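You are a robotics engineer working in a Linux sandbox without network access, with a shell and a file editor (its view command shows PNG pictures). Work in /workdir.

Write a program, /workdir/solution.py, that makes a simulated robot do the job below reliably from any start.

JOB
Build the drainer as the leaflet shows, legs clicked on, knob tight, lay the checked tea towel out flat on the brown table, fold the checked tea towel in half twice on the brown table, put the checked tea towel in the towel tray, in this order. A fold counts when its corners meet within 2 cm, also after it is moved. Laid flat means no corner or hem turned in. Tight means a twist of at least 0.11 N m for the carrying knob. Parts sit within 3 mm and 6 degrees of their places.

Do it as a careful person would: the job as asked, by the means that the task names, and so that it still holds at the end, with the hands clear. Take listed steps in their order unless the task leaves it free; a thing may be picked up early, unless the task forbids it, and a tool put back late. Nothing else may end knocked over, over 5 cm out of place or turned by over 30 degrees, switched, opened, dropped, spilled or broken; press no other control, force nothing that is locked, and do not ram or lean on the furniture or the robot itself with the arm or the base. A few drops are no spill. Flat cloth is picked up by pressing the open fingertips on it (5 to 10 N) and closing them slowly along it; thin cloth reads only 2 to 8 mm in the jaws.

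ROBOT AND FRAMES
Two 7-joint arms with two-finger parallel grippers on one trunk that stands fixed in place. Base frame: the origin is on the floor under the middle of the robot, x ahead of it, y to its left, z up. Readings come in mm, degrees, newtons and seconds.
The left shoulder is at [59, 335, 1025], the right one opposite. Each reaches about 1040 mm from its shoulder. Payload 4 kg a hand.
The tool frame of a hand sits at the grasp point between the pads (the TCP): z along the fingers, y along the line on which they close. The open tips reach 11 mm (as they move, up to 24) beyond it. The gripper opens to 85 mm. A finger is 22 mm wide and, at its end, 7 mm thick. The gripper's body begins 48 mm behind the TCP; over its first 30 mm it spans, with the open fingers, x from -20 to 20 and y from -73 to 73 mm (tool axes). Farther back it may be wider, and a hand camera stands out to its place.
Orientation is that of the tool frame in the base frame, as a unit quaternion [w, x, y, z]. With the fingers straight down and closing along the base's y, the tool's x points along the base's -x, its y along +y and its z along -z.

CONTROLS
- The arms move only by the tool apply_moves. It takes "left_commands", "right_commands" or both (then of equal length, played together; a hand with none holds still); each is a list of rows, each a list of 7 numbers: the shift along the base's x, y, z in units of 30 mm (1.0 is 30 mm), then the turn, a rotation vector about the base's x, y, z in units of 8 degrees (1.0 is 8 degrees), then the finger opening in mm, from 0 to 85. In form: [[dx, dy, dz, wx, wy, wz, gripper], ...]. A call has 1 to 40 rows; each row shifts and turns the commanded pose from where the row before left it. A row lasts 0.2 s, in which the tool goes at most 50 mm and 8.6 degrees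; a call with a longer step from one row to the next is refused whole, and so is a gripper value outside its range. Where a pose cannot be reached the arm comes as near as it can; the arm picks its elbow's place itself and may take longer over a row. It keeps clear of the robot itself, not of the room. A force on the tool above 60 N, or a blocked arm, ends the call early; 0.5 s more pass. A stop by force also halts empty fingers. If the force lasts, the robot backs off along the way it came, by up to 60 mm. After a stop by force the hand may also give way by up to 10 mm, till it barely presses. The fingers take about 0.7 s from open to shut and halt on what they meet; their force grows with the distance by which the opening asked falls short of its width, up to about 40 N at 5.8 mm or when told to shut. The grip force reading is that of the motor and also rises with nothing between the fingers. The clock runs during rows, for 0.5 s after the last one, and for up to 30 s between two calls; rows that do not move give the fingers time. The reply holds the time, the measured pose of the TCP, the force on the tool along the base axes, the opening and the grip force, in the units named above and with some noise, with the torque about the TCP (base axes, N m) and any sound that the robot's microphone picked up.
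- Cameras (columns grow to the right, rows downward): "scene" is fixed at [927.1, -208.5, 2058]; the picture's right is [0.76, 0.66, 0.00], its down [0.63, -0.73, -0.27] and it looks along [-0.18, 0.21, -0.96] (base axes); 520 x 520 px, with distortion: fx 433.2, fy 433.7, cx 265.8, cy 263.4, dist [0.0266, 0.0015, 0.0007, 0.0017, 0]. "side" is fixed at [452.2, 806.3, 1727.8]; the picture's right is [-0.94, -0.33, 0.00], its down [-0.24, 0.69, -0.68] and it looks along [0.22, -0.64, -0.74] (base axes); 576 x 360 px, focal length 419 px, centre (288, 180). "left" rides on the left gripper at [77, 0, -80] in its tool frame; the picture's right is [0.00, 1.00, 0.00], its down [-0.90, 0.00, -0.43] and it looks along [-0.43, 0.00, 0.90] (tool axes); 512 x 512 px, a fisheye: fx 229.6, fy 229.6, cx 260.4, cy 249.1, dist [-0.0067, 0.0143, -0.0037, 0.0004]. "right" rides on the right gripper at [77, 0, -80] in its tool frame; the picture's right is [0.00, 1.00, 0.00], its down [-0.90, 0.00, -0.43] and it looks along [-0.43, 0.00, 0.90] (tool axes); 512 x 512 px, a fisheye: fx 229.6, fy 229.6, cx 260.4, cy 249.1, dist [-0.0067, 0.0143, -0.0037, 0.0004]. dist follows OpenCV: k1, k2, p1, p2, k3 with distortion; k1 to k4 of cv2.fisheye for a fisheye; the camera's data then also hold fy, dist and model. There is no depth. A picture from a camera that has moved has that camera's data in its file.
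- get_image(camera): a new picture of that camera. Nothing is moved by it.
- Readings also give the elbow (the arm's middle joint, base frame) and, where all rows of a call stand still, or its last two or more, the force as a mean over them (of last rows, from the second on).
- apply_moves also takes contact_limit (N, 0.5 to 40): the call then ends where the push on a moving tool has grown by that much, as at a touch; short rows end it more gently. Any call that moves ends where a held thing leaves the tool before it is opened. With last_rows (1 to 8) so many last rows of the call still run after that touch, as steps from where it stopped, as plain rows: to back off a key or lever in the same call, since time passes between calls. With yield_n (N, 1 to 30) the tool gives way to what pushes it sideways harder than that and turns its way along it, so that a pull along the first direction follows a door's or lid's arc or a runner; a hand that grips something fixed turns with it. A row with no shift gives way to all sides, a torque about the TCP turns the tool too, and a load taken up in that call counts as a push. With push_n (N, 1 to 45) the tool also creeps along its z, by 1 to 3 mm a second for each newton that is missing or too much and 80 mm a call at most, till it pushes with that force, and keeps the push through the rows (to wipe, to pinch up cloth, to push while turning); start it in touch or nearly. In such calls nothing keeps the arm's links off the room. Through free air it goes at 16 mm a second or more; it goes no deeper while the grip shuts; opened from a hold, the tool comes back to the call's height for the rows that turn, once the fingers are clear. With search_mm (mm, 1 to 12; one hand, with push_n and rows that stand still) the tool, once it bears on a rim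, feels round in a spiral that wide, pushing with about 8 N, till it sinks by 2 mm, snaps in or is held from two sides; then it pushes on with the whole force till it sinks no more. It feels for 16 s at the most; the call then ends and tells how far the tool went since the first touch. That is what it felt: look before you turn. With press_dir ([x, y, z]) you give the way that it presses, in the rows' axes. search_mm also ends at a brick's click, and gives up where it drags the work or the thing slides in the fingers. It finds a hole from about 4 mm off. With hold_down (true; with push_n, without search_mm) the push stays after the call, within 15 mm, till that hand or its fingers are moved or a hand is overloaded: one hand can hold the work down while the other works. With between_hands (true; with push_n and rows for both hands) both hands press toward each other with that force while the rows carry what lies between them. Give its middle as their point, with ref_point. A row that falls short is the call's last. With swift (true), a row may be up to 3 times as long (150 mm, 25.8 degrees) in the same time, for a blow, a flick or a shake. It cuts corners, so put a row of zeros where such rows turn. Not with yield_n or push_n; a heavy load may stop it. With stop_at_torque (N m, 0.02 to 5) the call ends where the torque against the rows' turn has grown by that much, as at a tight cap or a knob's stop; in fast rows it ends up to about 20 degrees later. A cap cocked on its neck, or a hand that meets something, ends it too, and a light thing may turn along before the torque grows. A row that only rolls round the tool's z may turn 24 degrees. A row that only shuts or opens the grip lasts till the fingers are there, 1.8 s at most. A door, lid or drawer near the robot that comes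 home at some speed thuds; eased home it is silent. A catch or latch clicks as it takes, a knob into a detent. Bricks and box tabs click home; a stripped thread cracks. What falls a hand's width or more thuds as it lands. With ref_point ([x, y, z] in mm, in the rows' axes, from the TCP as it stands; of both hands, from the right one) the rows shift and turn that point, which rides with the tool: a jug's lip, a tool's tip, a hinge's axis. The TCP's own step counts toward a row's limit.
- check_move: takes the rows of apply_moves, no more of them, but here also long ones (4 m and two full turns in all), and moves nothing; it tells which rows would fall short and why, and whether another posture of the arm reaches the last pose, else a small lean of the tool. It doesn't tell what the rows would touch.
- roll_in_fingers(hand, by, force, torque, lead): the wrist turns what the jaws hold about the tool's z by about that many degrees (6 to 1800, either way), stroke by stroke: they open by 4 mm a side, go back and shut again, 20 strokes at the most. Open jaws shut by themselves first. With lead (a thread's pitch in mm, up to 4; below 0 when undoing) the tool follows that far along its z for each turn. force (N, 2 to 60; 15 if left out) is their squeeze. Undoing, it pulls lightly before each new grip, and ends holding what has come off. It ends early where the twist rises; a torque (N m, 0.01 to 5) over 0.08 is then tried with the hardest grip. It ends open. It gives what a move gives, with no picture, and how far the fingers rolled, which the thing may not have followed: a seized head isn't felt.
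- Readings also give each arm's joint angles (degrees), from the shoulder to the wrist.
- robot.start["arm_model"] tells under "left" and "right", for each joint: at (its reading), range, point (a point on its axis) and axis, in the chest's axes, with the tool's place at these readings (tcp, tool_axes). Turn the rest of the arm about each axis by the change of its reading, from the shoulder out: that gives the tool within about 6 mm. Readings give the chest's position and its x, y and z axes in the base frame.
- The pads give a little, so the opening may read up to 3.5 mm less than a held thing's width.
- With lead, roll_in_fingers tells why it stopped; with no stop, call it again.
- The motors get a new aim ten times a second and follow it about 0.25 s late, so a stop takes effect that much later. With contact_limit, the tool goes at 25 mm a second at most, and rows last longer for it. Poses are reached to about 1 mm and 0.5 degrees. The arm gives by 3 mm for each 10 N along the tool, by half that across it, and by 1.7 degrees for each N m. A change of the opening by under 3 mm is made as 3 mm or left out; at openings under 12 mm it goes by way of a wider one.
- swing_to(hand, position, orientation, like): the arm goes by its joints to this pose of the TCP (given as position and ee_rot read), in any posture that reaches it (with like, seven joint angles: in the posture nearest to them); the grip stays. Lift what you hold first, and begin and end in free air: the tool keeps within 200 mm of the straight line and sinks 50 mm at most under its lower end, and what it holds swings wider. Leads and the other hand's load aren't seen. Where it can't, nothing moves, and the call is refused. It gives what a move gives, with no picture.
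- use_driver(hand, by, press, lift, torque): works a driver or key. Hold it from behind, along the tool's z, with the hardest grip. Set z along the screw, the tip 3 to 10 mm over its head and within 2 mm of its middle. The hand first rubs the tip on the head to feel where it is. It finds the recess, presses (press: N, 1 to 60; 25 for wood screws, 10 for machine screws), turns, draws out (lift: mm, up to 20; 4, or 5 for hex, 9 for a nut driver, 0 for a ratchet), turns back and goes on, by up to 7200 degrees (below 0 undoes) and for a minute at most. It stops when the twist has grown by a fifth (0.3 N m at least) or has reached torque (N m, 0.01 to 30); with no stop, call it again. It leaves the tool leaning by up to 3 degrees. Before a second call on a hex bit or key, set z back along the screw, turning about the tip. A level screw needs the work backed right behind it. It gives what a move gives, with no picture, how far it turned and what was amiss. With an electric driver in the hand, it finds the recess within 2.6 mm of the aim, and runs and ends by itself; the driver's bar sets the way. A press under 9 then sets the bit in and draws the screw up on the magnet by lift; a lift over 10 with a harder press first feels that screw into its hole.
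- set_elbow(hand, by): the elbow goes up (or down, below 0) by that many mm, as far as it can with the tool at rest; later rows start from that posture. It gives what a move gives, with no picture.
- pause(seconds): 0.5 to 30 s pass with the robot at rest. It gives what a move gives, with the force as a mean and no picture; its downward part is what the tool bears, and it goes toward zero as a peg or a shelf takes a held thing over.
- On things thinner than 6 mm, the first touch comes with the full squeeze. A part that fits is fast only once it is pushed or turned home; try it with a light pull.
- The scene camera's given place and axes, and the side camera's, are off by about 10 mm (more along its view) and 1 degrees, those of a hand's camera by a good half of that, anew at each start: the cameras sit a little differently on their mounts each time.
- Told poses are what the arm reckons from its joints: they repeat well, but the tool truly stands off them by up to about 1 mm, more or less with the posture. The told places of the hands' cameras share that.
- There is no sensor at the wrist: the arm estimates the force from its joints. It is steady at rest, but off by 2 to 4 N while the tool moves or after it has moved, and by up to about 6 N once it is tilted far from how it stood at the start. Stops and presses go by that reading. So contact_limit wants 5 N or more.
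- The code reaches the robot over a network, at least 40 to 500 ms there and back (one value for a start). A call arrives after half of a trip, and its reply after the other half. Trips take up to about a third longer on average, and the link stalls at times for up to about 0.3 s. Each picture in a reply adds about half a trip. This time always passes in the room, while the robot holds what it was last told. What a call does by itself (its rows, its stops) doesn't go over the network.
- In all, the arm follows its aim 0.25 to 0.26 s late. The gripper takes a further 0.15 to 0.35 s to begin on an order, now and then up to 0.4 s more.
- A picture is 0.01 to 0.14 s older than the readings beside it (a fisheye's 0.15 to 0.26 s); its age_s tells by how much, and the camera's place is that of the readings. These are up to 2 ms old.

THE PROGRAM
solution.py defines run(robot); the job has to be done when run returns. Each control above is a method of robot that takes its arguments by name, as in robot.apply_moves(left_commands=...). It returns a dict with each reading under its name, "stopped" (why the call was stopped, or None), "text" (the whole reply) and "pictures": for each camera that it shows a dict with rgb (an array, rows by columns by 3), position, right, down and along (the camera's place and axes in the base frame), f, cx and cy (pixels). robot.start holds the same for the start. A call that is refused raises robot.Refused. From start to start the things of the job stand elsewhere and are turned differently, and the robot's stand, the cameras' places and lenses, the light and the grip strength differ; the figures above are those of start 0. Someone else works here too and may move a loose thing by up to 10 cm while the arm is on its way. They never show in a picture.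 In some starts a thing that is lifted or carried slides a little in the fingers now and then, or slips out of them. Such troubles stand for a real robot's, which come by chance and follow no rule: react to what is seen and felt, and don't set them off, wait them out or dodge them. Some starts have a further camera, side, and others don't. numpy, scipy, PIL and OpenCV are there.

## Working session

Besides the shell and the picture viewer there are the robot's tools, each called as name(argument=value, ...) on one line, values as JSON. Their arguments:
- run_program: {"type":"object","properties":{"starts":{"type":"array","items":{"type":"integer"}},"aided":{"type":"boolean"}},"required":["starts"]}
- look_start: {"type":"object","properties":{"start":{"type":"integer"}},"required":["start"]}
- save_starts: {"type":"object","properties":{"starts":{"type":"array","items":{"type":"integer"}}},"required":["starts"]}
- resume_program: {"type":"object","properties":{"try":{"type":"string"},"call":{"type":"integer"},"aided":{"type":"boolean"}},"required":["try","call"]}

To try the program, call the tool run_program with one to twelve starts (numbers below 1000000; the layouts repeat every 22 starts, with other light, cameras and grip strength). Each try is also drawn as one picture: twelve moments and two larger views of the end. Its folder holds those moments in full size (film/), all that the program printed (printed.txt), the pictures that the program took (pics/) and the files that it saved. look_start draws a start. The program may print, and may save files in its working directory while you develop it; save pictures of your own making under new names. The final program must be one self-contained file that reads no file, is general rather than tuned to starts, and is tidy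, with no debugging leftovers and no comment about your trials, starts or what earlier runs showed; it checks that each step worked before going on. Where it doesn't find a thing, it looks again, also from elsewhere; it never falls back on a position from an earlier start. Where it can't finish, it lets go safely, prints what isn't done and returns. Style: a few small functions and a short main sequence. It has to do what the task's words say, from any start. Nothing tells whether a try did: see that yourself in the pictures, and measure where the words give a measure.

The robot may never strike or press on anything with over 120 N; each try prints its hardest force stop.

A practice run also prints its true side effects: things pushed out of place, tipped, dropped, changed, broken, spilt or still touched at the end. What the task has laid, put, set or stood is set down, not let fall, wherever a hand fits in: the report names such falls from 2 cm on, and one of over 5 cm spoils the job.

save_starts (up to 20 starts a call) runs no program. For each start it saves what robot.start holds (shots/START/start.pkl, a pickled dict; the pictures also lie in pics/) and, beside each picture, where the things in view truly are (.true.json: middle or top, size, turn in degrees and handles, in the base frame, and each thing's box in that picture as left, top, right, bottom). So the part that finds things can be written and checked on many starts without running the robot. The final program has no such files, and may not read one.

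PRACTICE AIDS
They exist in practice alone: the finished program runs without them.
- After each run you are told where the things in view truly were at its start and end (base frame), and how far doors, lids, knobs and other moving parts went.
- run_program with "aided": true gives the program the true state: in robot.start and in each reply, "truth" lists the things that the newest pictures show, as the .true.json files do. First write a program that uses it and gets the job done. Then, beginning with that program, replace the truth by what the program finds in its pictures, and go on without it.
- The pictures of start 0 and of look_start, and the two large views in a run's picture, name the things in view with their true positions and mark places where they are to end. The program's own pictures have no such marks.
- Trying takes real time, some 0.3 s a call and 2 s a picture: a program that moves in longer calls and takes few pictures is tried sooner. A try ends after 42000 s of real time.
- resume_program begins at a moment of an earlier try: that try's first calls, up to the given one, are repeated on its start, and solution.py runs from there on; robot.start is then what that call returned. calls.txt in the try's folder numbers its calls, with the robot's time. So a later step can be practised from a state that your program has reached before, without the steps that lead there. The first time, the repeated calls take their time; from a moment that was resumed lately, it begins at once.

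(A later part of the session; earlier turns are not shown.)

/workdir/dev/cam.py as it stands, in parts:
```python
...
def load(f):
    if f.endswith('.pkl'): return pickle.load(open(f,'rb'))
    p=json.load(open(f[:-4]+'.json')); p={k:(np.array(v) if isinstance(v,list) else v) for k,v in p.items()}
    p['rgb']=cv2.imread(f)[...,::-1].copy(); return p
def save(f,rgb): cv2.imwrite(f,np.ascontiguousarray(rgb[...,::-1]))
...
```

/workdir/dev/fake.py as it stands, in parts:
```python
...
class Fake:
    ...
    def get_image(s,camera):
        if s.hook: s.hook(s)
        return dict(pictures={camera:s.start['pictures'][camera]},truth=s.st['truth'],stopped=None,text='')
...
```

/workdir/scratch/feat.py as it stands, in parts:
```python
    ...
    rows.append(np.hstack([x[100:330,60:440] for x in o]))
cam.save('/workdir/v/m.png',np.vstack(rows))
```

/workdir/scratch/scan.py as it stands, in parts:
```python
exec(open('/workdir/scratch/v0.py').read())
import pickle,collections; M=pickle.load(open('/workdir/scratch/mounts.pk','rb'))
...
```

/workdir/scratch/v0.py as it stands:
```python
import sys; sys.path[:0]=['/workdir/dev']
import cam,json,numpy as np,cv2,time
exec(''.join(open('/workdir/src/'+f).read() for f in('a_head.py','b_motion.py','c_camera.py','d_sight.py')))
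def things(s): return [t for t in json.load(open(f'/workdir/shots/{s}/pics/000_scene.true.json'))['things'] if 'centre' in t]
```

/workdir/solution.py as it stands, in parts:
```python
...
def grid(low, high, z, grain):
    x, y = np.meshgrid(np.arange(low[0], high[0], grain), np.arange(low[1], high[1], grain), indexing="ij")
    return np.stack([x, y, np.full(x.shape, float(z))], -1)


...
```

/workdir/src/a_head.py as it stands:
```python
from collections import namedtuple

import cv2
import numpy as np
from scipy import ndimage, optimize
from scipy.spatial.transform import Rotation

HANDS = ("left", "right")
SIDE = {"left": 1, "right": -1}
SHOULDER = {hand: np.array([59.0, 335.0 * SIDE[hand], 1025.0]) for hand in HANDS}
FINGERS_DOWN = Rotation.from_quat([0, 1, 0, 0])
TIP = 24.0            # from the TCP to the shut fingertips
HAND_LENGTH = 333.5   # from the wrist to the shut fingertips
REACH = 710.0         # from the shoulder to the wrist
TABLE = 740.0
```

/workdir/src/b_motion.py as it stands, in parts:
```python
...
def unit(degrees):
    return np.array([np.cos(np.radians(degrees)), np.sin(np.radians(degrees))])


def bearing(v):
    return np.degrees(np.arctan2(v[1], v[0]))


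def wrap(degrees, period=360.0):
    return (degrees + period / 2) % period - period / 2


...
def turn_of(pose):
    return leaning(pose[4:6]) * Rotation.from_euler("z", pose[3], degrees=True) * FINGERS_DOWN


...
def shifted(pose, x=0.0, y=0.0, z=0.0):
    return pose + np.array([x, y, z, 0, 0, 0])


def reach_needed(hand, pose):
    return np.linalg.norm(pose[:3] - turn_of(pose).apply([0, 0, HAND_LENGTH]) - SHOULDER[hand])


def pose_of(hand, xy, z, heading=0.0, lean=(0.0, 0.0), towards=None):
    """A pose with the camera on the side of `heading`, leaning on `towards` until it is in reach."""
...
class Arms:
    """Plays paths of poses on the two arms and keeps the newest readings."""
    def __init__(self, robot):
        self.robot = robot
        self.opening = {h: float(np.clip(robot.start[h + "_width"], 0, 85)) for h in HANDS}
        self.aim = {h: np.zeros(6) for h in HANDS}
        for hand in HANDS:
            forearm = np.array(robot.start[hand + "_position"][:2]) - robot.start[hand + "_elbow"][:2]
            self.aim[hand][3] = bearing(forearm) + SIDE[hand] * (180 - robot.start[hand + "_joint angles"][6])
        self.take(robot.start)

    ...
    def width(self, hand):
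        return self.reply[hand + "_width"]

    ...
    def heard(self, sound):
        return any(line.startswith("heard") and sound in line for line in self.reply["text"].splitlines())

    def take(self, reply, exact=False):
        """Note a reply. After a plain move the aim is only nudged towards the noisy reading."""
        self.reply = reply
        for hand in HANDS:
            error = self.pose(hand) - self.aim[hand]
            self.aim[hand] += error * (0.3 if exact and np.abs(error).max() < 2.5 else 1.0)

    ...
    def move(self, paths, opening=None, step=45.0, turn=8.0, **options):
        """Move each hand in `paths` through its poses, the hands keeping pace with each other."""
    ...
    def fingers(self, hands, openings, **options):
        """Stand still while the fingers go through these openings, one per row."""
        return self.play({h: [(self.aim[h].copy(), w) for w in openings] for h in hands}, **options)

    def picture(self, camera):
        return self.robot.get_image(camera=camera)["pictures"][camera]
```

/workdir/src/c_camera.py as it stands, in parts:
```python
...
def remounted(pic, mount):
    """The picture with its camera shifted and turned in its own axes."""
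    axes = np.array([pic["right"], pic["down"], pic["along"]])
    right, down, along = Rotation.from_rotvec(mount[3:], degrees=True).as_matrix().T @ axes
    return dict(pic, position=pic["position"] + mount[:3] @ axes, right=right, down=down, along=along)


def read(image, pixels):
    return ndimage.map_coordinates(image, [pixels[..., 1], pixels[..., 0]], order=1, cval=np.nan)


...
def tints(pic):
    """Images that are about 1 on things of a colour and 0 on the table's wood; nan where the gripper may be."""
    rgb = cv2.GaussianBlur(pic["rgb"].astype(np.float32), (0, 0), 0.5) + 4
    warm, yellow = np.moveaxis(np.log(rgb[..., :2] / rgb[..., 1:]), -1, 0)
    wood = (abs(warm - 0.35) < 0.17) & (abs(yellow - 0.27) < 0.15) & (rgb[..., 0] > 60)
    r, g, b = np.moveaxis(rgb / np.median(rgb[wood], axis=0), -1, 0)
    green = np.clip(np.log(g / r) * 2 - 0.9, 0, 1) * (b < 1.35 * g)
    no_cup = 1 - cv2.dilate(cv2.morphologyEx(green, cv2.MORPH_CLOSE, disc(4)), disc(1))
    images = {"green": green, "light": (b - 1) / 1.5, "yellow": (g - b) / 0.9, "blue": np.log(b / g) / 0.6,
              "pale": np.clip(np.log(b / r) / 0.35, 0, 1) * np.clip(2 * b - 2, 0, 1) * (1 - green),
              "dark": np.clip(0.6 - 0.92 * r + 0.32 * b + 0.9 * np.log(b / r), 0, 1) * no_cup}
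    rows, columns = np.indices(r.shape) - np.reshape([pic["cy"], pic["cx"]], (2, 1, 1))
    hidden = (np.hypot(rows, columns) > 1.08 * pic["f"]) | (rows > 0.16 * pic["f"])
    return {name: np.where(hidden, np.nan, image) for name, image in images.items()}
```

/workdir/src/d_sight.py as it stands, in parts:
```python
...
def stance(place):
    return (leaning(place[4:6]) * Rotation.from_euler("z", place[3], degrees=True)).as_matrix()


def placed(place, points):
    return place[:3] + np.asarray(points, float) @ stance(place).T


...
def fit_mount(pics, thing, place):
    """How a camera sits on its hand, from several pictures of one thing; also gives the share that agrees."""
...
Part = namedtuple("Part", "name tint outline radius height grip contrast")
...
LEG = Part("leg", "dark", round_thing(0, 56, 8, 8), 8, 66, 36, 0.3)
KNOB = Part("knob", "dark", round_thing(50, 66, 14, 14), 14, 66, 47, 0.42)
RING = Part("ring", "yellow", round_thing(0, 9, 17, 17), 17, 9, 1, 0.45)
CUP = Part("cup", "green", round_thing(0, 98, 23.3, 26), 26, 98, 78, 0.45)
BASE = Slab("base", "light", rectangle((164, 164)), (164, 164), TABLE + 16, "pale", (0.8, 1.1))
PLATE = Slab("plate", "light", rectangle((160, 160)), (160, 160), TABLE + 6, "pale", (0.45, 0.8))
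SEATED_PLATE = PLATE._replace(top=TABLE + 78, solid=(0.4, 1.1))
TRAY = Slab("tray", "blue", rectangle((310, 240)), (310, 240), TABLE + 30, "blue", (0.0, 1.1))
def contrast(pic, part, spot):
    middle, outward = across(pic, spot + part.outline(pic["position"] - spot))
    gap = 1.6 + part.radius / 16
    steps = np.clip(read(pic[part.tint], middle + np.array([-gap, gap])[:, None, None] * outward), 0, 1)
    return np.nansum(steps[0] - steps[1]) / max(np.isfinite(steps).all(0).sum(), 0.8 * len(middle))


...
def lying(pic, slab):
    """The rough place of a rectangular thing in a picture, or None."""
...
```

```bash
cd /workdir; python3 - <<'E'
s=open('src/b_motion.py').read()
s=s.replace('''        return self.robot.get_image(camera=camera)["pictures"][camera]''','''        self.robot.pause(seconds=0.5)
        pic = remounted(self.robot.get_image(camera=hand)["pictures"][hand], self.mount[hand])
        return dict(pic, **tints(pic))''').replace('def picture(self, camera)','def picture(self, hand)')
s=s.replace('''        self.aim = {h: np.zeros(6) for h in HANDS}
''','''        self.aim = {h: np.zeros(6) for h in HANDS}
        self.mount = {h: np.zeros(6) for h in HANDS}
''')
s=s.replace('''def reach_needed''','''def raised(pose, z):
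    return shifted(pose, z=max(0.0, z - pose[2]))


def reach_needed''')
open('src/b_motion.py','w').write(s)
s=open('src/a_head.py').read()
s+='''OVER_CUPS = TABLE + 110
OVER_KNOB = TABLE + 175


class Unfinished(Exception):
    pass
'''
open('src/a_head.py','w').write(s)
E
cat > src/e_parts.py <<'E'


# ---------------------------------------------------------------- looking

def look(arms, hand, xy, z=OVER_KNOB, heading=None):
    """A picture from straight above a spot, taken with the fingertips at height z."""
    heading = bearing(xy - SHOULDER[hand][:2]) if heading is None else heading
    arms.move({hand: pose_of(hand, xy - 77 * unit(heading), z, heading)})
    return arms.picture(hand)


def search_views(hand):
    views = [(640, 330), (780, 330), (640, 130), (780, 130), (680, 480), (560, 300), (680, -60)]
    return [np.array([x, y * SIDE[hand]], float) for x, y in views]


def locate(arms, hand, slab, last=None, z=OVER_KNOB, heading=-30.0):
    """The place of a slab, seen from above it; the search begins where it was `last`."""
    views = [(xy, z + 70) for xy in search_views(hand)]
    if last is not None:
        views = [(last[:2], z), (last[:2], z + 90), *views]
    for xy, height in views:
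        pic = look(arms, hand, xy, height, heading)
        place = lying(pic, slab)
        if place is not None and np.linalg.norm(place[:2] - pic["position"][:2]) > 40:
            pic = look(arms, hand, place[:2], z, heading)
            place = lying(pic, slab)
        if place is not None and np.linalg.norm(place[:2] - pic["position"][:2]) < 70:
            place, share = fit(pic, slab, place, [0, 1, 3], (8, 4, 2))
            if share > 0.4:
                return place if last is None else np.r_[place[:3], last[3] + wrap(place[3] - last[3], 90), 0, 0]
    raise Unfinished(f"the {slab.name} is not to be found")


def calibrate(arms, hand, slab):
    """Find a slab, and from four sides of it how the hand's camera is mounted."""
    for _ in range(3):
        place = locate(arms, hand, slab, heading=-135.0 * SIDE[hand])
        pics = [look(arms, hand, place[:2] + ahead * unit(heading * SIDE[hand]), TABLE + z, heading * SIDE[hand])
                for heading, ahead, z in ((-135, -55, 130), (-45, 55, 240), (135, -55, 240), (45, -55, 130))]
        mount, share = fit_mount(pics, slab, place)
        if share > 0.55:
            arms.mount[hand] += mount
            return place
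    raise Unfinished(f"the {hand} camera's views of the {slab.name} disagree")


def find_part(arms, part, drainer):
    """The place of a loose part, and the things round it as rows of x, y, radius and top."""
    def loose(pic):
        return [(kind, place) for kind, place in standing(pic)
                if np.abs((place[:3] - drainer[:3]) @ stance(drainer))[:2].max() > 84 + kind.radius / 2]

    seen = []
    for view in ((620, 170), (620, -40), (730, 70), (550, 70), (620, -200), (780, 260), (640, 480)):
        found = loose(look(arms, "left", np.array(view, float), OVER_KNOB + 20))
        seen += found
        for rough in sorted((p for kind, p in found if kind is part), key=lambda p: -p[1]):
            close = loose(look(arms, "left", rough[:2]))
            seen += close
            for place in (p for kind, p in close if kind is part and np.linalg.norm(p - rough) < 15):
                others = [(*p[:2], kind.radius, TABLE + kind.height) for kind, p in seen
                          if np.linalg.norm(p - place) > 15]
                return place, np.array(others + bulk_of(drainer))
    raise Unfinished(f"no {part.name} is to be found standing on the table")


def bulk_of(drainer):
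    body = [(*placed(drainer, [x, y, 0])[:2], 30, drainer[2] + 28) for x in (-54, 0, 54) for y in (-54, 0, 54)]
    return body + [(*placed(drainer, peg)[:2], 12, TABLE + 82) for peg in PEGS]


# ---------------------------------------------------------------- handling parts

def opening_for(part):
    return 2 * part.radius + 16


def holds(arms, part):
    return abs(arms.width("left") - 2 * part.radius + 0.5) < 3.5


def room(points, obstacles):
    """The least distance of points from upright cylinders."""
    beside = np.linalg.norm(points[:, None, :2] - obstacles[:, :2], axis=2) - obstacles[:, 2]
    return np.maximum(beside, points[:, None, 2] - obstacles[:, 3]).min()


def hand_points(pose, opening):
    sections = ((0, 11, 8), (20, 11, 11), (38, 12, 14), (50, 18, 30), (62, 18, 46), (75, 20, 60), (100, 20, 60))
    points = [(x, share * min(73, opening / 2 + out), -back) for back, thick, out in sections
              for x in (-thick, thick) for share in (-1, -0.7, 0.7, 1)]
    points += [(x, y, -back) for x, back in ((-42, 104), (45, 102), (70, 92), (97, 100)) for y in (-20, 0, 20)]
    return pose[:3] + turn_of(pose).apply(points)


def grasp_pose(part, place, obstacles):
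    """The grasp that keeps clearest of the neighbours, upright if there is one in reach."""
    def pose(heading, lean):
        slope = np.tan(np.radians(lean))
        ahead = slope * min(part.height - part.grip, 20) / 2 * unit(heading)
        z = TABLE + max(part.grip, 1 + 11 * abs(slope))
        return np.array([*(place[:2] + ahead), z, heading + 180, *(lean * unit(heading))])

    def merit(pose):
        lean = np.linalg.norm(pose[4:])
        clear = min(12, room(hand_points(pose, opening_for(part)), obstacles))
        return clear - 4 * (lean > 0) - 0.1 * lean - 0.01 * abs(pose[3] - 170)

    outward = bearing(place[:2] - SHOULDER["left"][:2])
    poses = [pose(outward + turn, lean) for turn in range(-150, 141, 10) for lean in (0, 8, -8, 15, -15, 22, 30, 40)]
    return max((p for p in poses if reach_needed("left", raised(p, OVER_CUPS + part.grip)) < REACH),
               key=merit, default=None)


def lower(arms, goal, early):
    """Go over a pose and down to it, feeling for a touch from `early` mm above; gives the height that is left."""
    arms.move({"left": [raised(goal, arms.aim["left"][2]), shifted(goal, z=early)]})
    arms.move({"left": shifted(goal, z=-10)}, step=4, contact_limit=7)
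    return arms.aim["left"][2] - goal[2]


def release(arms, opening, z=OVER_KNOB):
    arms.fingers(["left"], [opening])
    rise(arms, z)


def rise(arms, z):
    pose = arms.aim["left"]
    arms.move({"left": [shifted(pose, z=15), raised(shifted(pose, z=15), z)]})


def set_aside(arms, part, grasp, obstacles):
    """Stand the held part on a free spot of the table that the upright hand reaches."""
    def merit(pose):
        body = np.c_[pose[:2] + part.radius * unit(np.arange(0, 360, 45)).T, np.full(8, TABLE)]
        return min(30, room(np.r_[body, hand_points(pose, opening_for(part))], obstacles)) + pose[1] / 100

    spots = grid((545, 30), (650, 230), grasp[2], 12).reshape(-1, 3)
    lower(arms, max((np.r_[spot, grasp[3:]] for spot in spots), key=merit), 12)
    release(arms, opening_for(part), OVER_CUPS)


def pick_up(arms, part, drainer):
    """End with a part in the upright left hand, above the others; gives the things round it."""
    for _ in range(6):
        place, obstacles = find_part(arms, part, drainer)
        grasp = grasp_pose(part, place, obstacles)
        if grasp is None:
            raise Unfinished(f"a {part.name} is out of reach")
        arms.move({"left": [raised(grasp, OVER_CUPS + 20), raised(grasp, TABLE + part.height + 30)]}, opening_for(part))
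        pic = arms.picture("left")
        now = fit(pic, part, place, [0, 1], (4, 2))[0]
        still_there = np.linalg.norm(now - place) < 5 and contrast(pic, part, now[:3]) > 0.4 * part.contrast
        if still_there and arms.move({"left": grasp}, step=15):
            arms.fingers(["left"], [0])
        if not holds(arms, part):
            release(arms, opening_for(part), OVER_CUPS + 20)
            continue
        rise(arms, OVER_CUPS + part.grip)
        if holds(arms, part) and not grasp[4:].any():
            return obstacles
        if holds(arms, part):
            set_aside(arms, part, grasp, obstacles)
    raise Unfinished(f"a {part.name} could not be picked up")


# ---------------------------------------------------------------- the drainer

PEGS = [(68, 68, 0), (68, -68, 0), (-68, 68, 0), (-68, -68, 0)]
HOLES = [(34, 34, -72), (34, -34, -72), (-34, 34, -72), (-34, -34, -72)]


def put_on(arms, part, slab, drainer, seat, depth, force):
    """Fetch a part and bring it down on its seat, a point of the slab; ends holding it there."""
    heading = drainer[3] + (wrap(bearing(seat), 180) if part is CUP else -30)
    for _ in range(3):
        obstacles = pick_up(arms, part, drainer)
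        for _ in range(3):
            drainer[:] = locate(arms, "left", slab, drainer, OVER_KNOB + part.grip, heading)
            if not holds(arms, part):
                break
            goal = np.r_[placed(drainer, seat) + [0, 0, part.grip], heading + 180, 0, 0]
            if lower(arms, goal, depth + 10) > min(3, depth / 2):
                arms.fingers(["left"], [0] * 10, push_n=force, search_mm=4)
            if holds(arms, part) and (arms.heard("snap") or arms.aim["left"][2] - goal[2] < min(3, depth / 2)):
                return
            rise(arms, OVER_KNOB + part.grip)
        else:
            set_aside(arms, part, pose_of("left", (0, 0), TABLE + part.grip), obstacles)
    raise Unfinished(f"a {part.name} does not go into its place")


def height_at(arms, xy, expected):
    """How far the top of what stands at a spot is above the expected height, by touch."""
    arms.fingers(["left"], [0])
    return lower(arms, np.r_[xy, expected, arms.aim["left"][3], 0, 0], 14)


def click_leg_on(arms, base, peg):
    put_on(arms, LEG, BASE, base, peg, 12, 45)
    if not arms.heard("snap"):
        arms.fingers(["left"], [0] * 10, push_n=45)
    clicked, xy = arms.heard("snap"), arms.aim["left"][:2].copy()
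    release(arms, opening_for(LEG), OVER_CUPS)
    if not clicked:
        height_at(arms, xy, base[2] + LEG.height)
        arms.fingers(["left"], [0] * 12, push_n=45)
        clicked = arms.heard("snap")
        rise(arms, OVER_CUPS)
        if not clicked and abs(height_at(arms, xy, base[2] + LEG.height)) > 1.5:
            raise Unfinished("a leg does not click on")
        rise(arms, OVER_CUPS)


def carrying(pose, place, goal):
    """The pose that brings a thing, held at `place` in `pose`, to `goal`."""
    turn = np.r_[0, 0, 0, wrap(goal[3] - place[3], 90), 0, 0]
    return np.r_[goal[:3] + placed(turn, pose[:3] - place[:3]), pose[3] + turn[3], placed(turn, [*pose[4:], 0])[:2]]


def put_plate_on(arms, base):
    boss = Part("plate", None, None, 11, 20, 10, None)
    for _ in range(4):
        base[:] = locate(arms, "left", BASE, base, heading=base[3] - 30)
        plate = locate(arms, "left", PLATE, heading=0.0)
        grasp = np.r_[plate[:2] + [1, 0], TABLE + boss.grip, 180, 18, 0]
        arms.move({"left": [raised(grasp, OVER_CUPS + 20), shifted(grasp, z=60)]}, 42)
        now, share = fit(arms.picture("left"), PLATE, plate, [0, 1, 3], (4, 2))
        if share > 0.3 and np.linalg.norm(now - plate) < 4 and arms.move({"left": grasp}, step=15):
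            arms.fingers(["left"], [0])
        if not holds(arms, boss):
            release(arms, 42, OVER_CUPS + 20)
            continue
        seat = np.r_[base[:2], SEATED_PLATE.top, base[3], 0, 0]
        over = shifted(seat, z=45)
        rise(arms, OVER_CUPS + boss.grip)
        arms.move({"left": carrying(grasp, plate, over)})
        for twist in (0, 0.6, -0.6):
            held, share = fit(arms.picture("left"), PLATE, over, [0, 1, 2, 3], (12, 6, 3, 2))
            if share < 0.25 or not holds(arms, boss):
                break
            before = arms.aim["left"].copy()
            goal = carrying(before, held, seat + [0, 0, 0, twist, 0, 0])
            if lower(arms, goal, 18) > 3:
                arms.fingers(["left"], [0] * 10, push_n=10, search_mm=3, press_dir=[0, 0, -1])
            if holds(arms, boss) and abs(arms.aim["left"][2] - goal[2]) < 3:
                release(arms, 36)
                return locate(arms, "left", SEATED_PLATE, seat, heading=seat[3] - 30)
            arms.move({"left": [raised(arms.aim["left"], before[2]), before]})
        if holds(arms, boss):
            lower(arms, grasp, 12)
        release(arms, 42, OVER_CUPS + 20)
    raise Unfinished("the plate does not go on the legs")


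def screw_knob_on(arms, plate):
    put_on(arms, KNOB, SEATED_PLATE, plate, (0, 0, 22), 3, 8)
    xy = arms.aim["left"][:2].copy()
    arms.fingers(["left"], [0] * 3, push_n=5)
    for _ in range(4):
        arms.take(arms.robot.roll_in_fingers(hand="left", by=1440, force=20, torque=0.18, lead=1.25))
        arms.opening["left"] = arms.width("left")
        if "torque" in (arms.reply["stopped"] or ""):
            break
    else:
        raise Unfinished("the knob does not get tight")
    rise(arms, OVER_KNOB + 10)
    if abs(height_at(arms, xy, plate[2] + 14 + KNOB.height)) > 2.5:
        raise Unfinished("the knob is not screwed down")
    rise(arms, OVER_KNOB + 10)


def build_drainer(arms):
    arms.move({"right": pose_of("right", (500, -480), 1000, 135)})
    base = calibrate(arms, "left", BASE)
    for peg in PEGS:
        click_leg_on(arms, base, peg)
    plate = put_plate_on(arms, base)
    put_on(arms, RING, SEATED_PLATE, plate, (0, 0, 0), 14, 8)
    release(arms, opening_for(RING) - 6)
    screw_knob_on(arms, plate)
    for hole in HOLES:
        put_on(arms, CUP, SEATED_PLATE, plate, hole, 72, 8)
        release(arms, opening_for(CUP) - 6)
E
cat > dev/trace.py <<'E'


# ---------------------------------------------------------------- DEV ONLY
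import functools, json, traceback
LOG = open("log.txt", "w"); DEPTH = [0]; STATE = {'pics': 0, 'truth': {}}
def fmt(x):
    if isinstance(x, (Part, Slab)): return x.name
    if isinstance(x, np.ndarray): return str(np.round(x, 1).tolist()).replace(' ', '') if x.size < 30 else '<%d>' % x.size
    if isinstance(x, (float, np.floating)): return '%.2f' % x
    if isinstance(x, (tuple, list)): return '(' + ','.join(map(fmt, x)) + ')'
    if isinstance(x, dict): return '{' + ','.join('%s:%s' % (k, fmt(v)) for k, v in x.items()) + '}' if 'rgb' not in x else 'pic'
    return '' if isinstance(x, Arms) else str(x)
def log(*a): print(' ' * DEPTH[0] + ' '.join(map(fmt, a)), file=LOG, flush=True)
def traced(name):
    f = globals()[name]
    @functools.wraps(f)
    def g(*a, **k):
        log('>', name, *a, k or ''); DEPTH[0] += 1
        try: r = f(*a, **k)
        finally: DEPTH[0] -= 1
        if r is not None: log('<', name, r)
        return r
    globals()[name] = g
def valued(name):
    f = globals()[name]
    def g(*a, **k):
        r = f(*a, **k); log('=', name, r); return r
    globals()[name] = g
class Spy:
    def __init__(s, robot): s.r = robot; s.start = robot.start; s.Refused = robot.Refused; s.n = 0; s.t = 0
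    def __getattr__(s, name):
        def call(**k):
            r = getattr(s.r, name)(**k); s.n += 1; s.t = r.get('time') or s.t
            if name == 'get_image':
                STATE['pics'] += 1; T = r.get('truth') or []
                log('#%d' % s.n, 'pic', STATE['pics'], k['camera'])
                for t in T:
                    if 'own_corners' in t: log('   towel', np.int32(t['own_corners']).tolist(), 'top', t['top_z'], str(t.get('lies_open')))
                json.dump(T, open('truth%03d.json' % STATE['pics'], 'w'))
            elif name != 'pause':
                extra = [l[:110] for l in r['text'].split('\n') if l and not l.startswith(('time', 'left_', 'right_', 'chest', 'stopped'))]
                opts = {a: b for a, b in k.items() if 'commands' not in a}
                for h in HANDS:
                    if h + '_commands' in k or k.get('hand') == h:
                        log('#%d' % s.n, '%.0fs' % s.t, h[0], np.array(r[h + '_position']), 'w', r[h + '_width'], 'F', np.array(r[h + '_contact_force']), opts or '', (r['stopped'] or '')[:130].replace('the force on the tool changed by as much as was asked; the commanded pose now lies on the row', 'TOUCH'), extra or '')
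            return r
        return call
def guarded(robot, body):
    robot = Spy(robot)
    try: body(Arms(robot))
    except Unfinished as e: print('UNFINISHED', e); log('UNFINISHED', e)
    except Exception as e: print('ERROR', repr(e)[:150]); log(traceback.format_exc())
    print('t', robot.t)
E
cat > dev/exp6.py <<'E'
for n in 'locate calibrate find_part set_aside pick_up put_on height_at click_leg_on put_plate_on screw_knob_on'.split(): traced(n)
for n in 'fit_mount lying grasp_pose lower carrying'.split(): valued(n)
_fit = fit
def fit(pic, thing, place, free, reaches):
    r = _fit(pic, thing, place, free, reaches)
    if reaches != (3, 2): log('= fit', thing, np.array(place, float), r, contrast(pic, thing, r[0][:3]) if isinstance(thing, Part) else '')
    return r
_standing = standing
def standing(pic):
    r = _standing(pic); log('= standing', [(k, p[:2]) for k, p in r]); return r
def run(robot):
    def body(arms):
        build_drainer(arms)
        calibrate(arms, 'right', TRAY)
    guarded(robot, body)
E
cat > mk.sh <<'E'
cd /workdir; cat src/[a-y]_*.py "$@" > solution.py; python3 -m py_compile solution.py && wc -l solution.py
E
sh mk.sh dev/trace.py dev/exp6.py
cat > scratch/tray.py <<'E'
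exec(open('/workdir/scratch/v0.py').read())
ims=[]
for f in ('/workdir/runs/011_start19/end.pkl','/workdir/runs/011_start2/f1right.pkl','/workdir/shots/3/pics/000_right.png'):
    p=cam.load(f); p.update(tints(p)); q=lying(p,TRAY); print(q, q is not None and fit(p,TRAY,q,[0,1,3],(8,4,2)))
    ims.append(np.vstack([p['rgb'][:400],np.repeat(np.uint8(np.clip(np.nan_to_num(p['blue'][:400]),0,1)*255)[...,None],3,2)]))
cam.save('/workdir/v/m.png',np.hstack(ims))
E
python3 scratch/tray.py
```

```text
706 solution.py
[ 702. -423.  770.    0.    0.    0.] (array([ 7.01446741e+02, -4.22727582e+02,  7.70000000e+02, -2.59538245e-01,
        0.00000000e+00,  0.00000000e+00]), np.float64(0.9375))
[ 696.         -418.99993896  770.            0.            0.
    0.        ] (array([ 6.95296895e+02, -4.21684598e+02,  7.70000000e+02,  7.33152541e-01,
        0.00000000e+00,  0.00000000e+00]), np.float64(1.0))
None False
```

View /workdir/v/m.png

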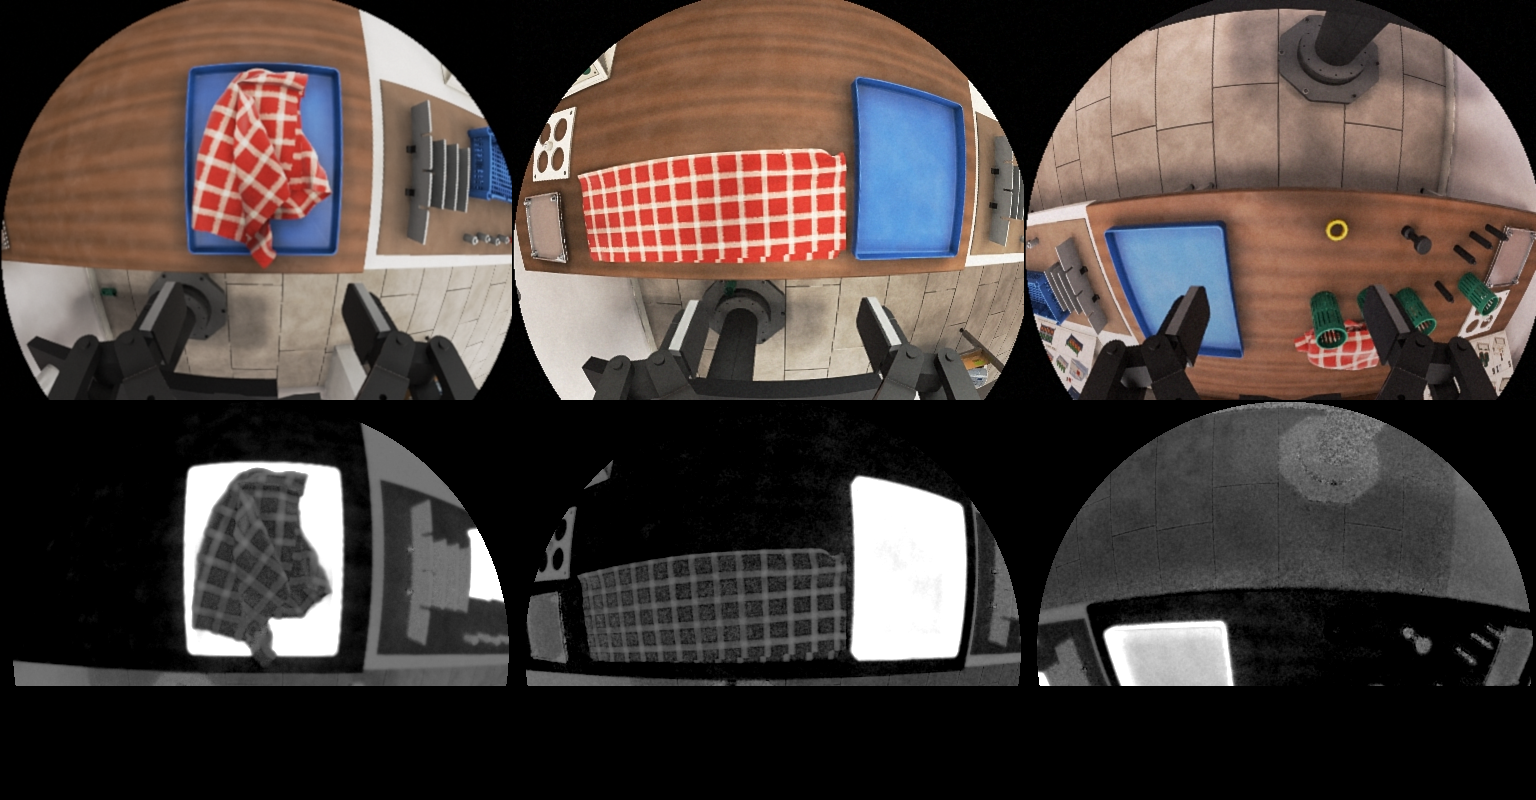

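```bash
cd /workdir; sed -i 's|np.log(b / g) / 0.6|np.log(b / g) / 0.75|' src/c_camera.py; sh mk.sh dev/trace.py dev/exp6.py; cat > scratch/t.py <<'E'
import sys; sys.path[:0]=['/workdir','/workdir/dev']
import solution as S, fake, numpy as np, json
class F(fake.Fake):
    def tip(s,h='left'):
        q=s.st[h+'_ee_rot']; R=S.Rotation.from_quat([*q[1:],q[0]]); return np.array(s.st[h+'_position'])+R.apply([0,0,24]),R
    def apply_moves(s,**k):
        st=super().apply_moves(**k); st['text']='heard: snap' if 'push_n' in k else ''; st['stopped']=None
        if 'contact_limit' in k: st['left_position'][2]+=10; st['stopped']='touch'
        if 'left_commands' in k:
            p,_=s.tip()
            if k['left_commands'][-1][6]==0:
                if s.held is None:
                    s.held=next((t for t in s.T if np.linalg.norm(t[1][:2]-p[:2])<9 and p[2]<740+t[0].height and t[1][2]<745),None)
                    if np.linalg.norm(s.plate[:2]-p[:2])<5 and p[2]<760: s.held=[S.Part('p',0,0,11,0,0,0),s.plate]
                if s.held: st['left_width']=2*s.held[0].radius
            elif s.held: s.held[1][:2]=p[:2]; s.held=None
        return st
    def pause(s,**k): s.st['time']+=1; return s.st
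    def roll_in_fingers(s,**k): s.held[1][:2]=s.tip()[0][:2]; s.held=None; return dict(s.st,stopped='torque',left_width=41)
    def get_image(s,camera):
        p,R=s.tip(camera); return dict(pictures={camera:dict(s.start['pictures'][camera],position=p+R.apply([77,0,-104]))},truth=[],stopped=None,text='')
K={'drainer leg':S.LEG,'carrying knob':S.KNOB,'cutlery cup':S.CUP,'marker ring':S.RING}
for n in map(int,sys.argv[1:]):
    r=F(n); T=r.start['truth']; r.held=None
    r.T=[[K[t['name']],np.array([*t['centre'][:2],740.,0,0,0])] for t in T if t['name'] in K]
    g=lambda nm,z:[np.array([*t['centre'][:2],z,S.wrap(t['yaw'],90),0,0.]) for t in T if t['name']==nm][0]
    r.plate=g('hole plate',746); base=g('drainer base',756)
    S.tints=lambda p:{}; S.contrast=lambda *a:1; S.fit_mount=lambda *a:(np.zeros(6),1)
    S.standing=lambda pic:[(k,p.copy()) for k,p in r.T if np.linalg.norm(p[:2]-pic['position'][:2])<270]
    S.lying=lambda pic,sl:np.r_[{'base':base,'plate':r.plate,'tray':np.array([695,-420,0,0.])}[sl.name][:2],sl.top,0 if sl is S.TRAY else base[3] if sl is not S.PLATE else r.plate[3],0,0]
    S.fit=lambda pic,th,pl,*a:(np.array(pl,float),1)
    print(n,end=' '); S.run(r)
E
cd scratch; python3 t.py 0 2 6 12 15 21 2>&1 | tail -30; tail -5 log.txt
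```

```text
706 solution.py
0 t 376.5999999999998
2 t 362.19999999999976
6 t 406.3999999999998
12 t 392.79999999999984
15 t 403.99999999999983
21 t 383.7999999999998
 #304 379s r [782.5,-326.7,1003.3] w 85.00 F [0.0,0.0,0.0]   
 #306 pic 411 right
 #307 383s r [601.7,-326.7,894.0] w 85.00 F [0.0,0.0,0.0]   
 #309 pic 412 right
< calibrate [695.0,-420.0,770.0,0.0,0.0,0.0]
```

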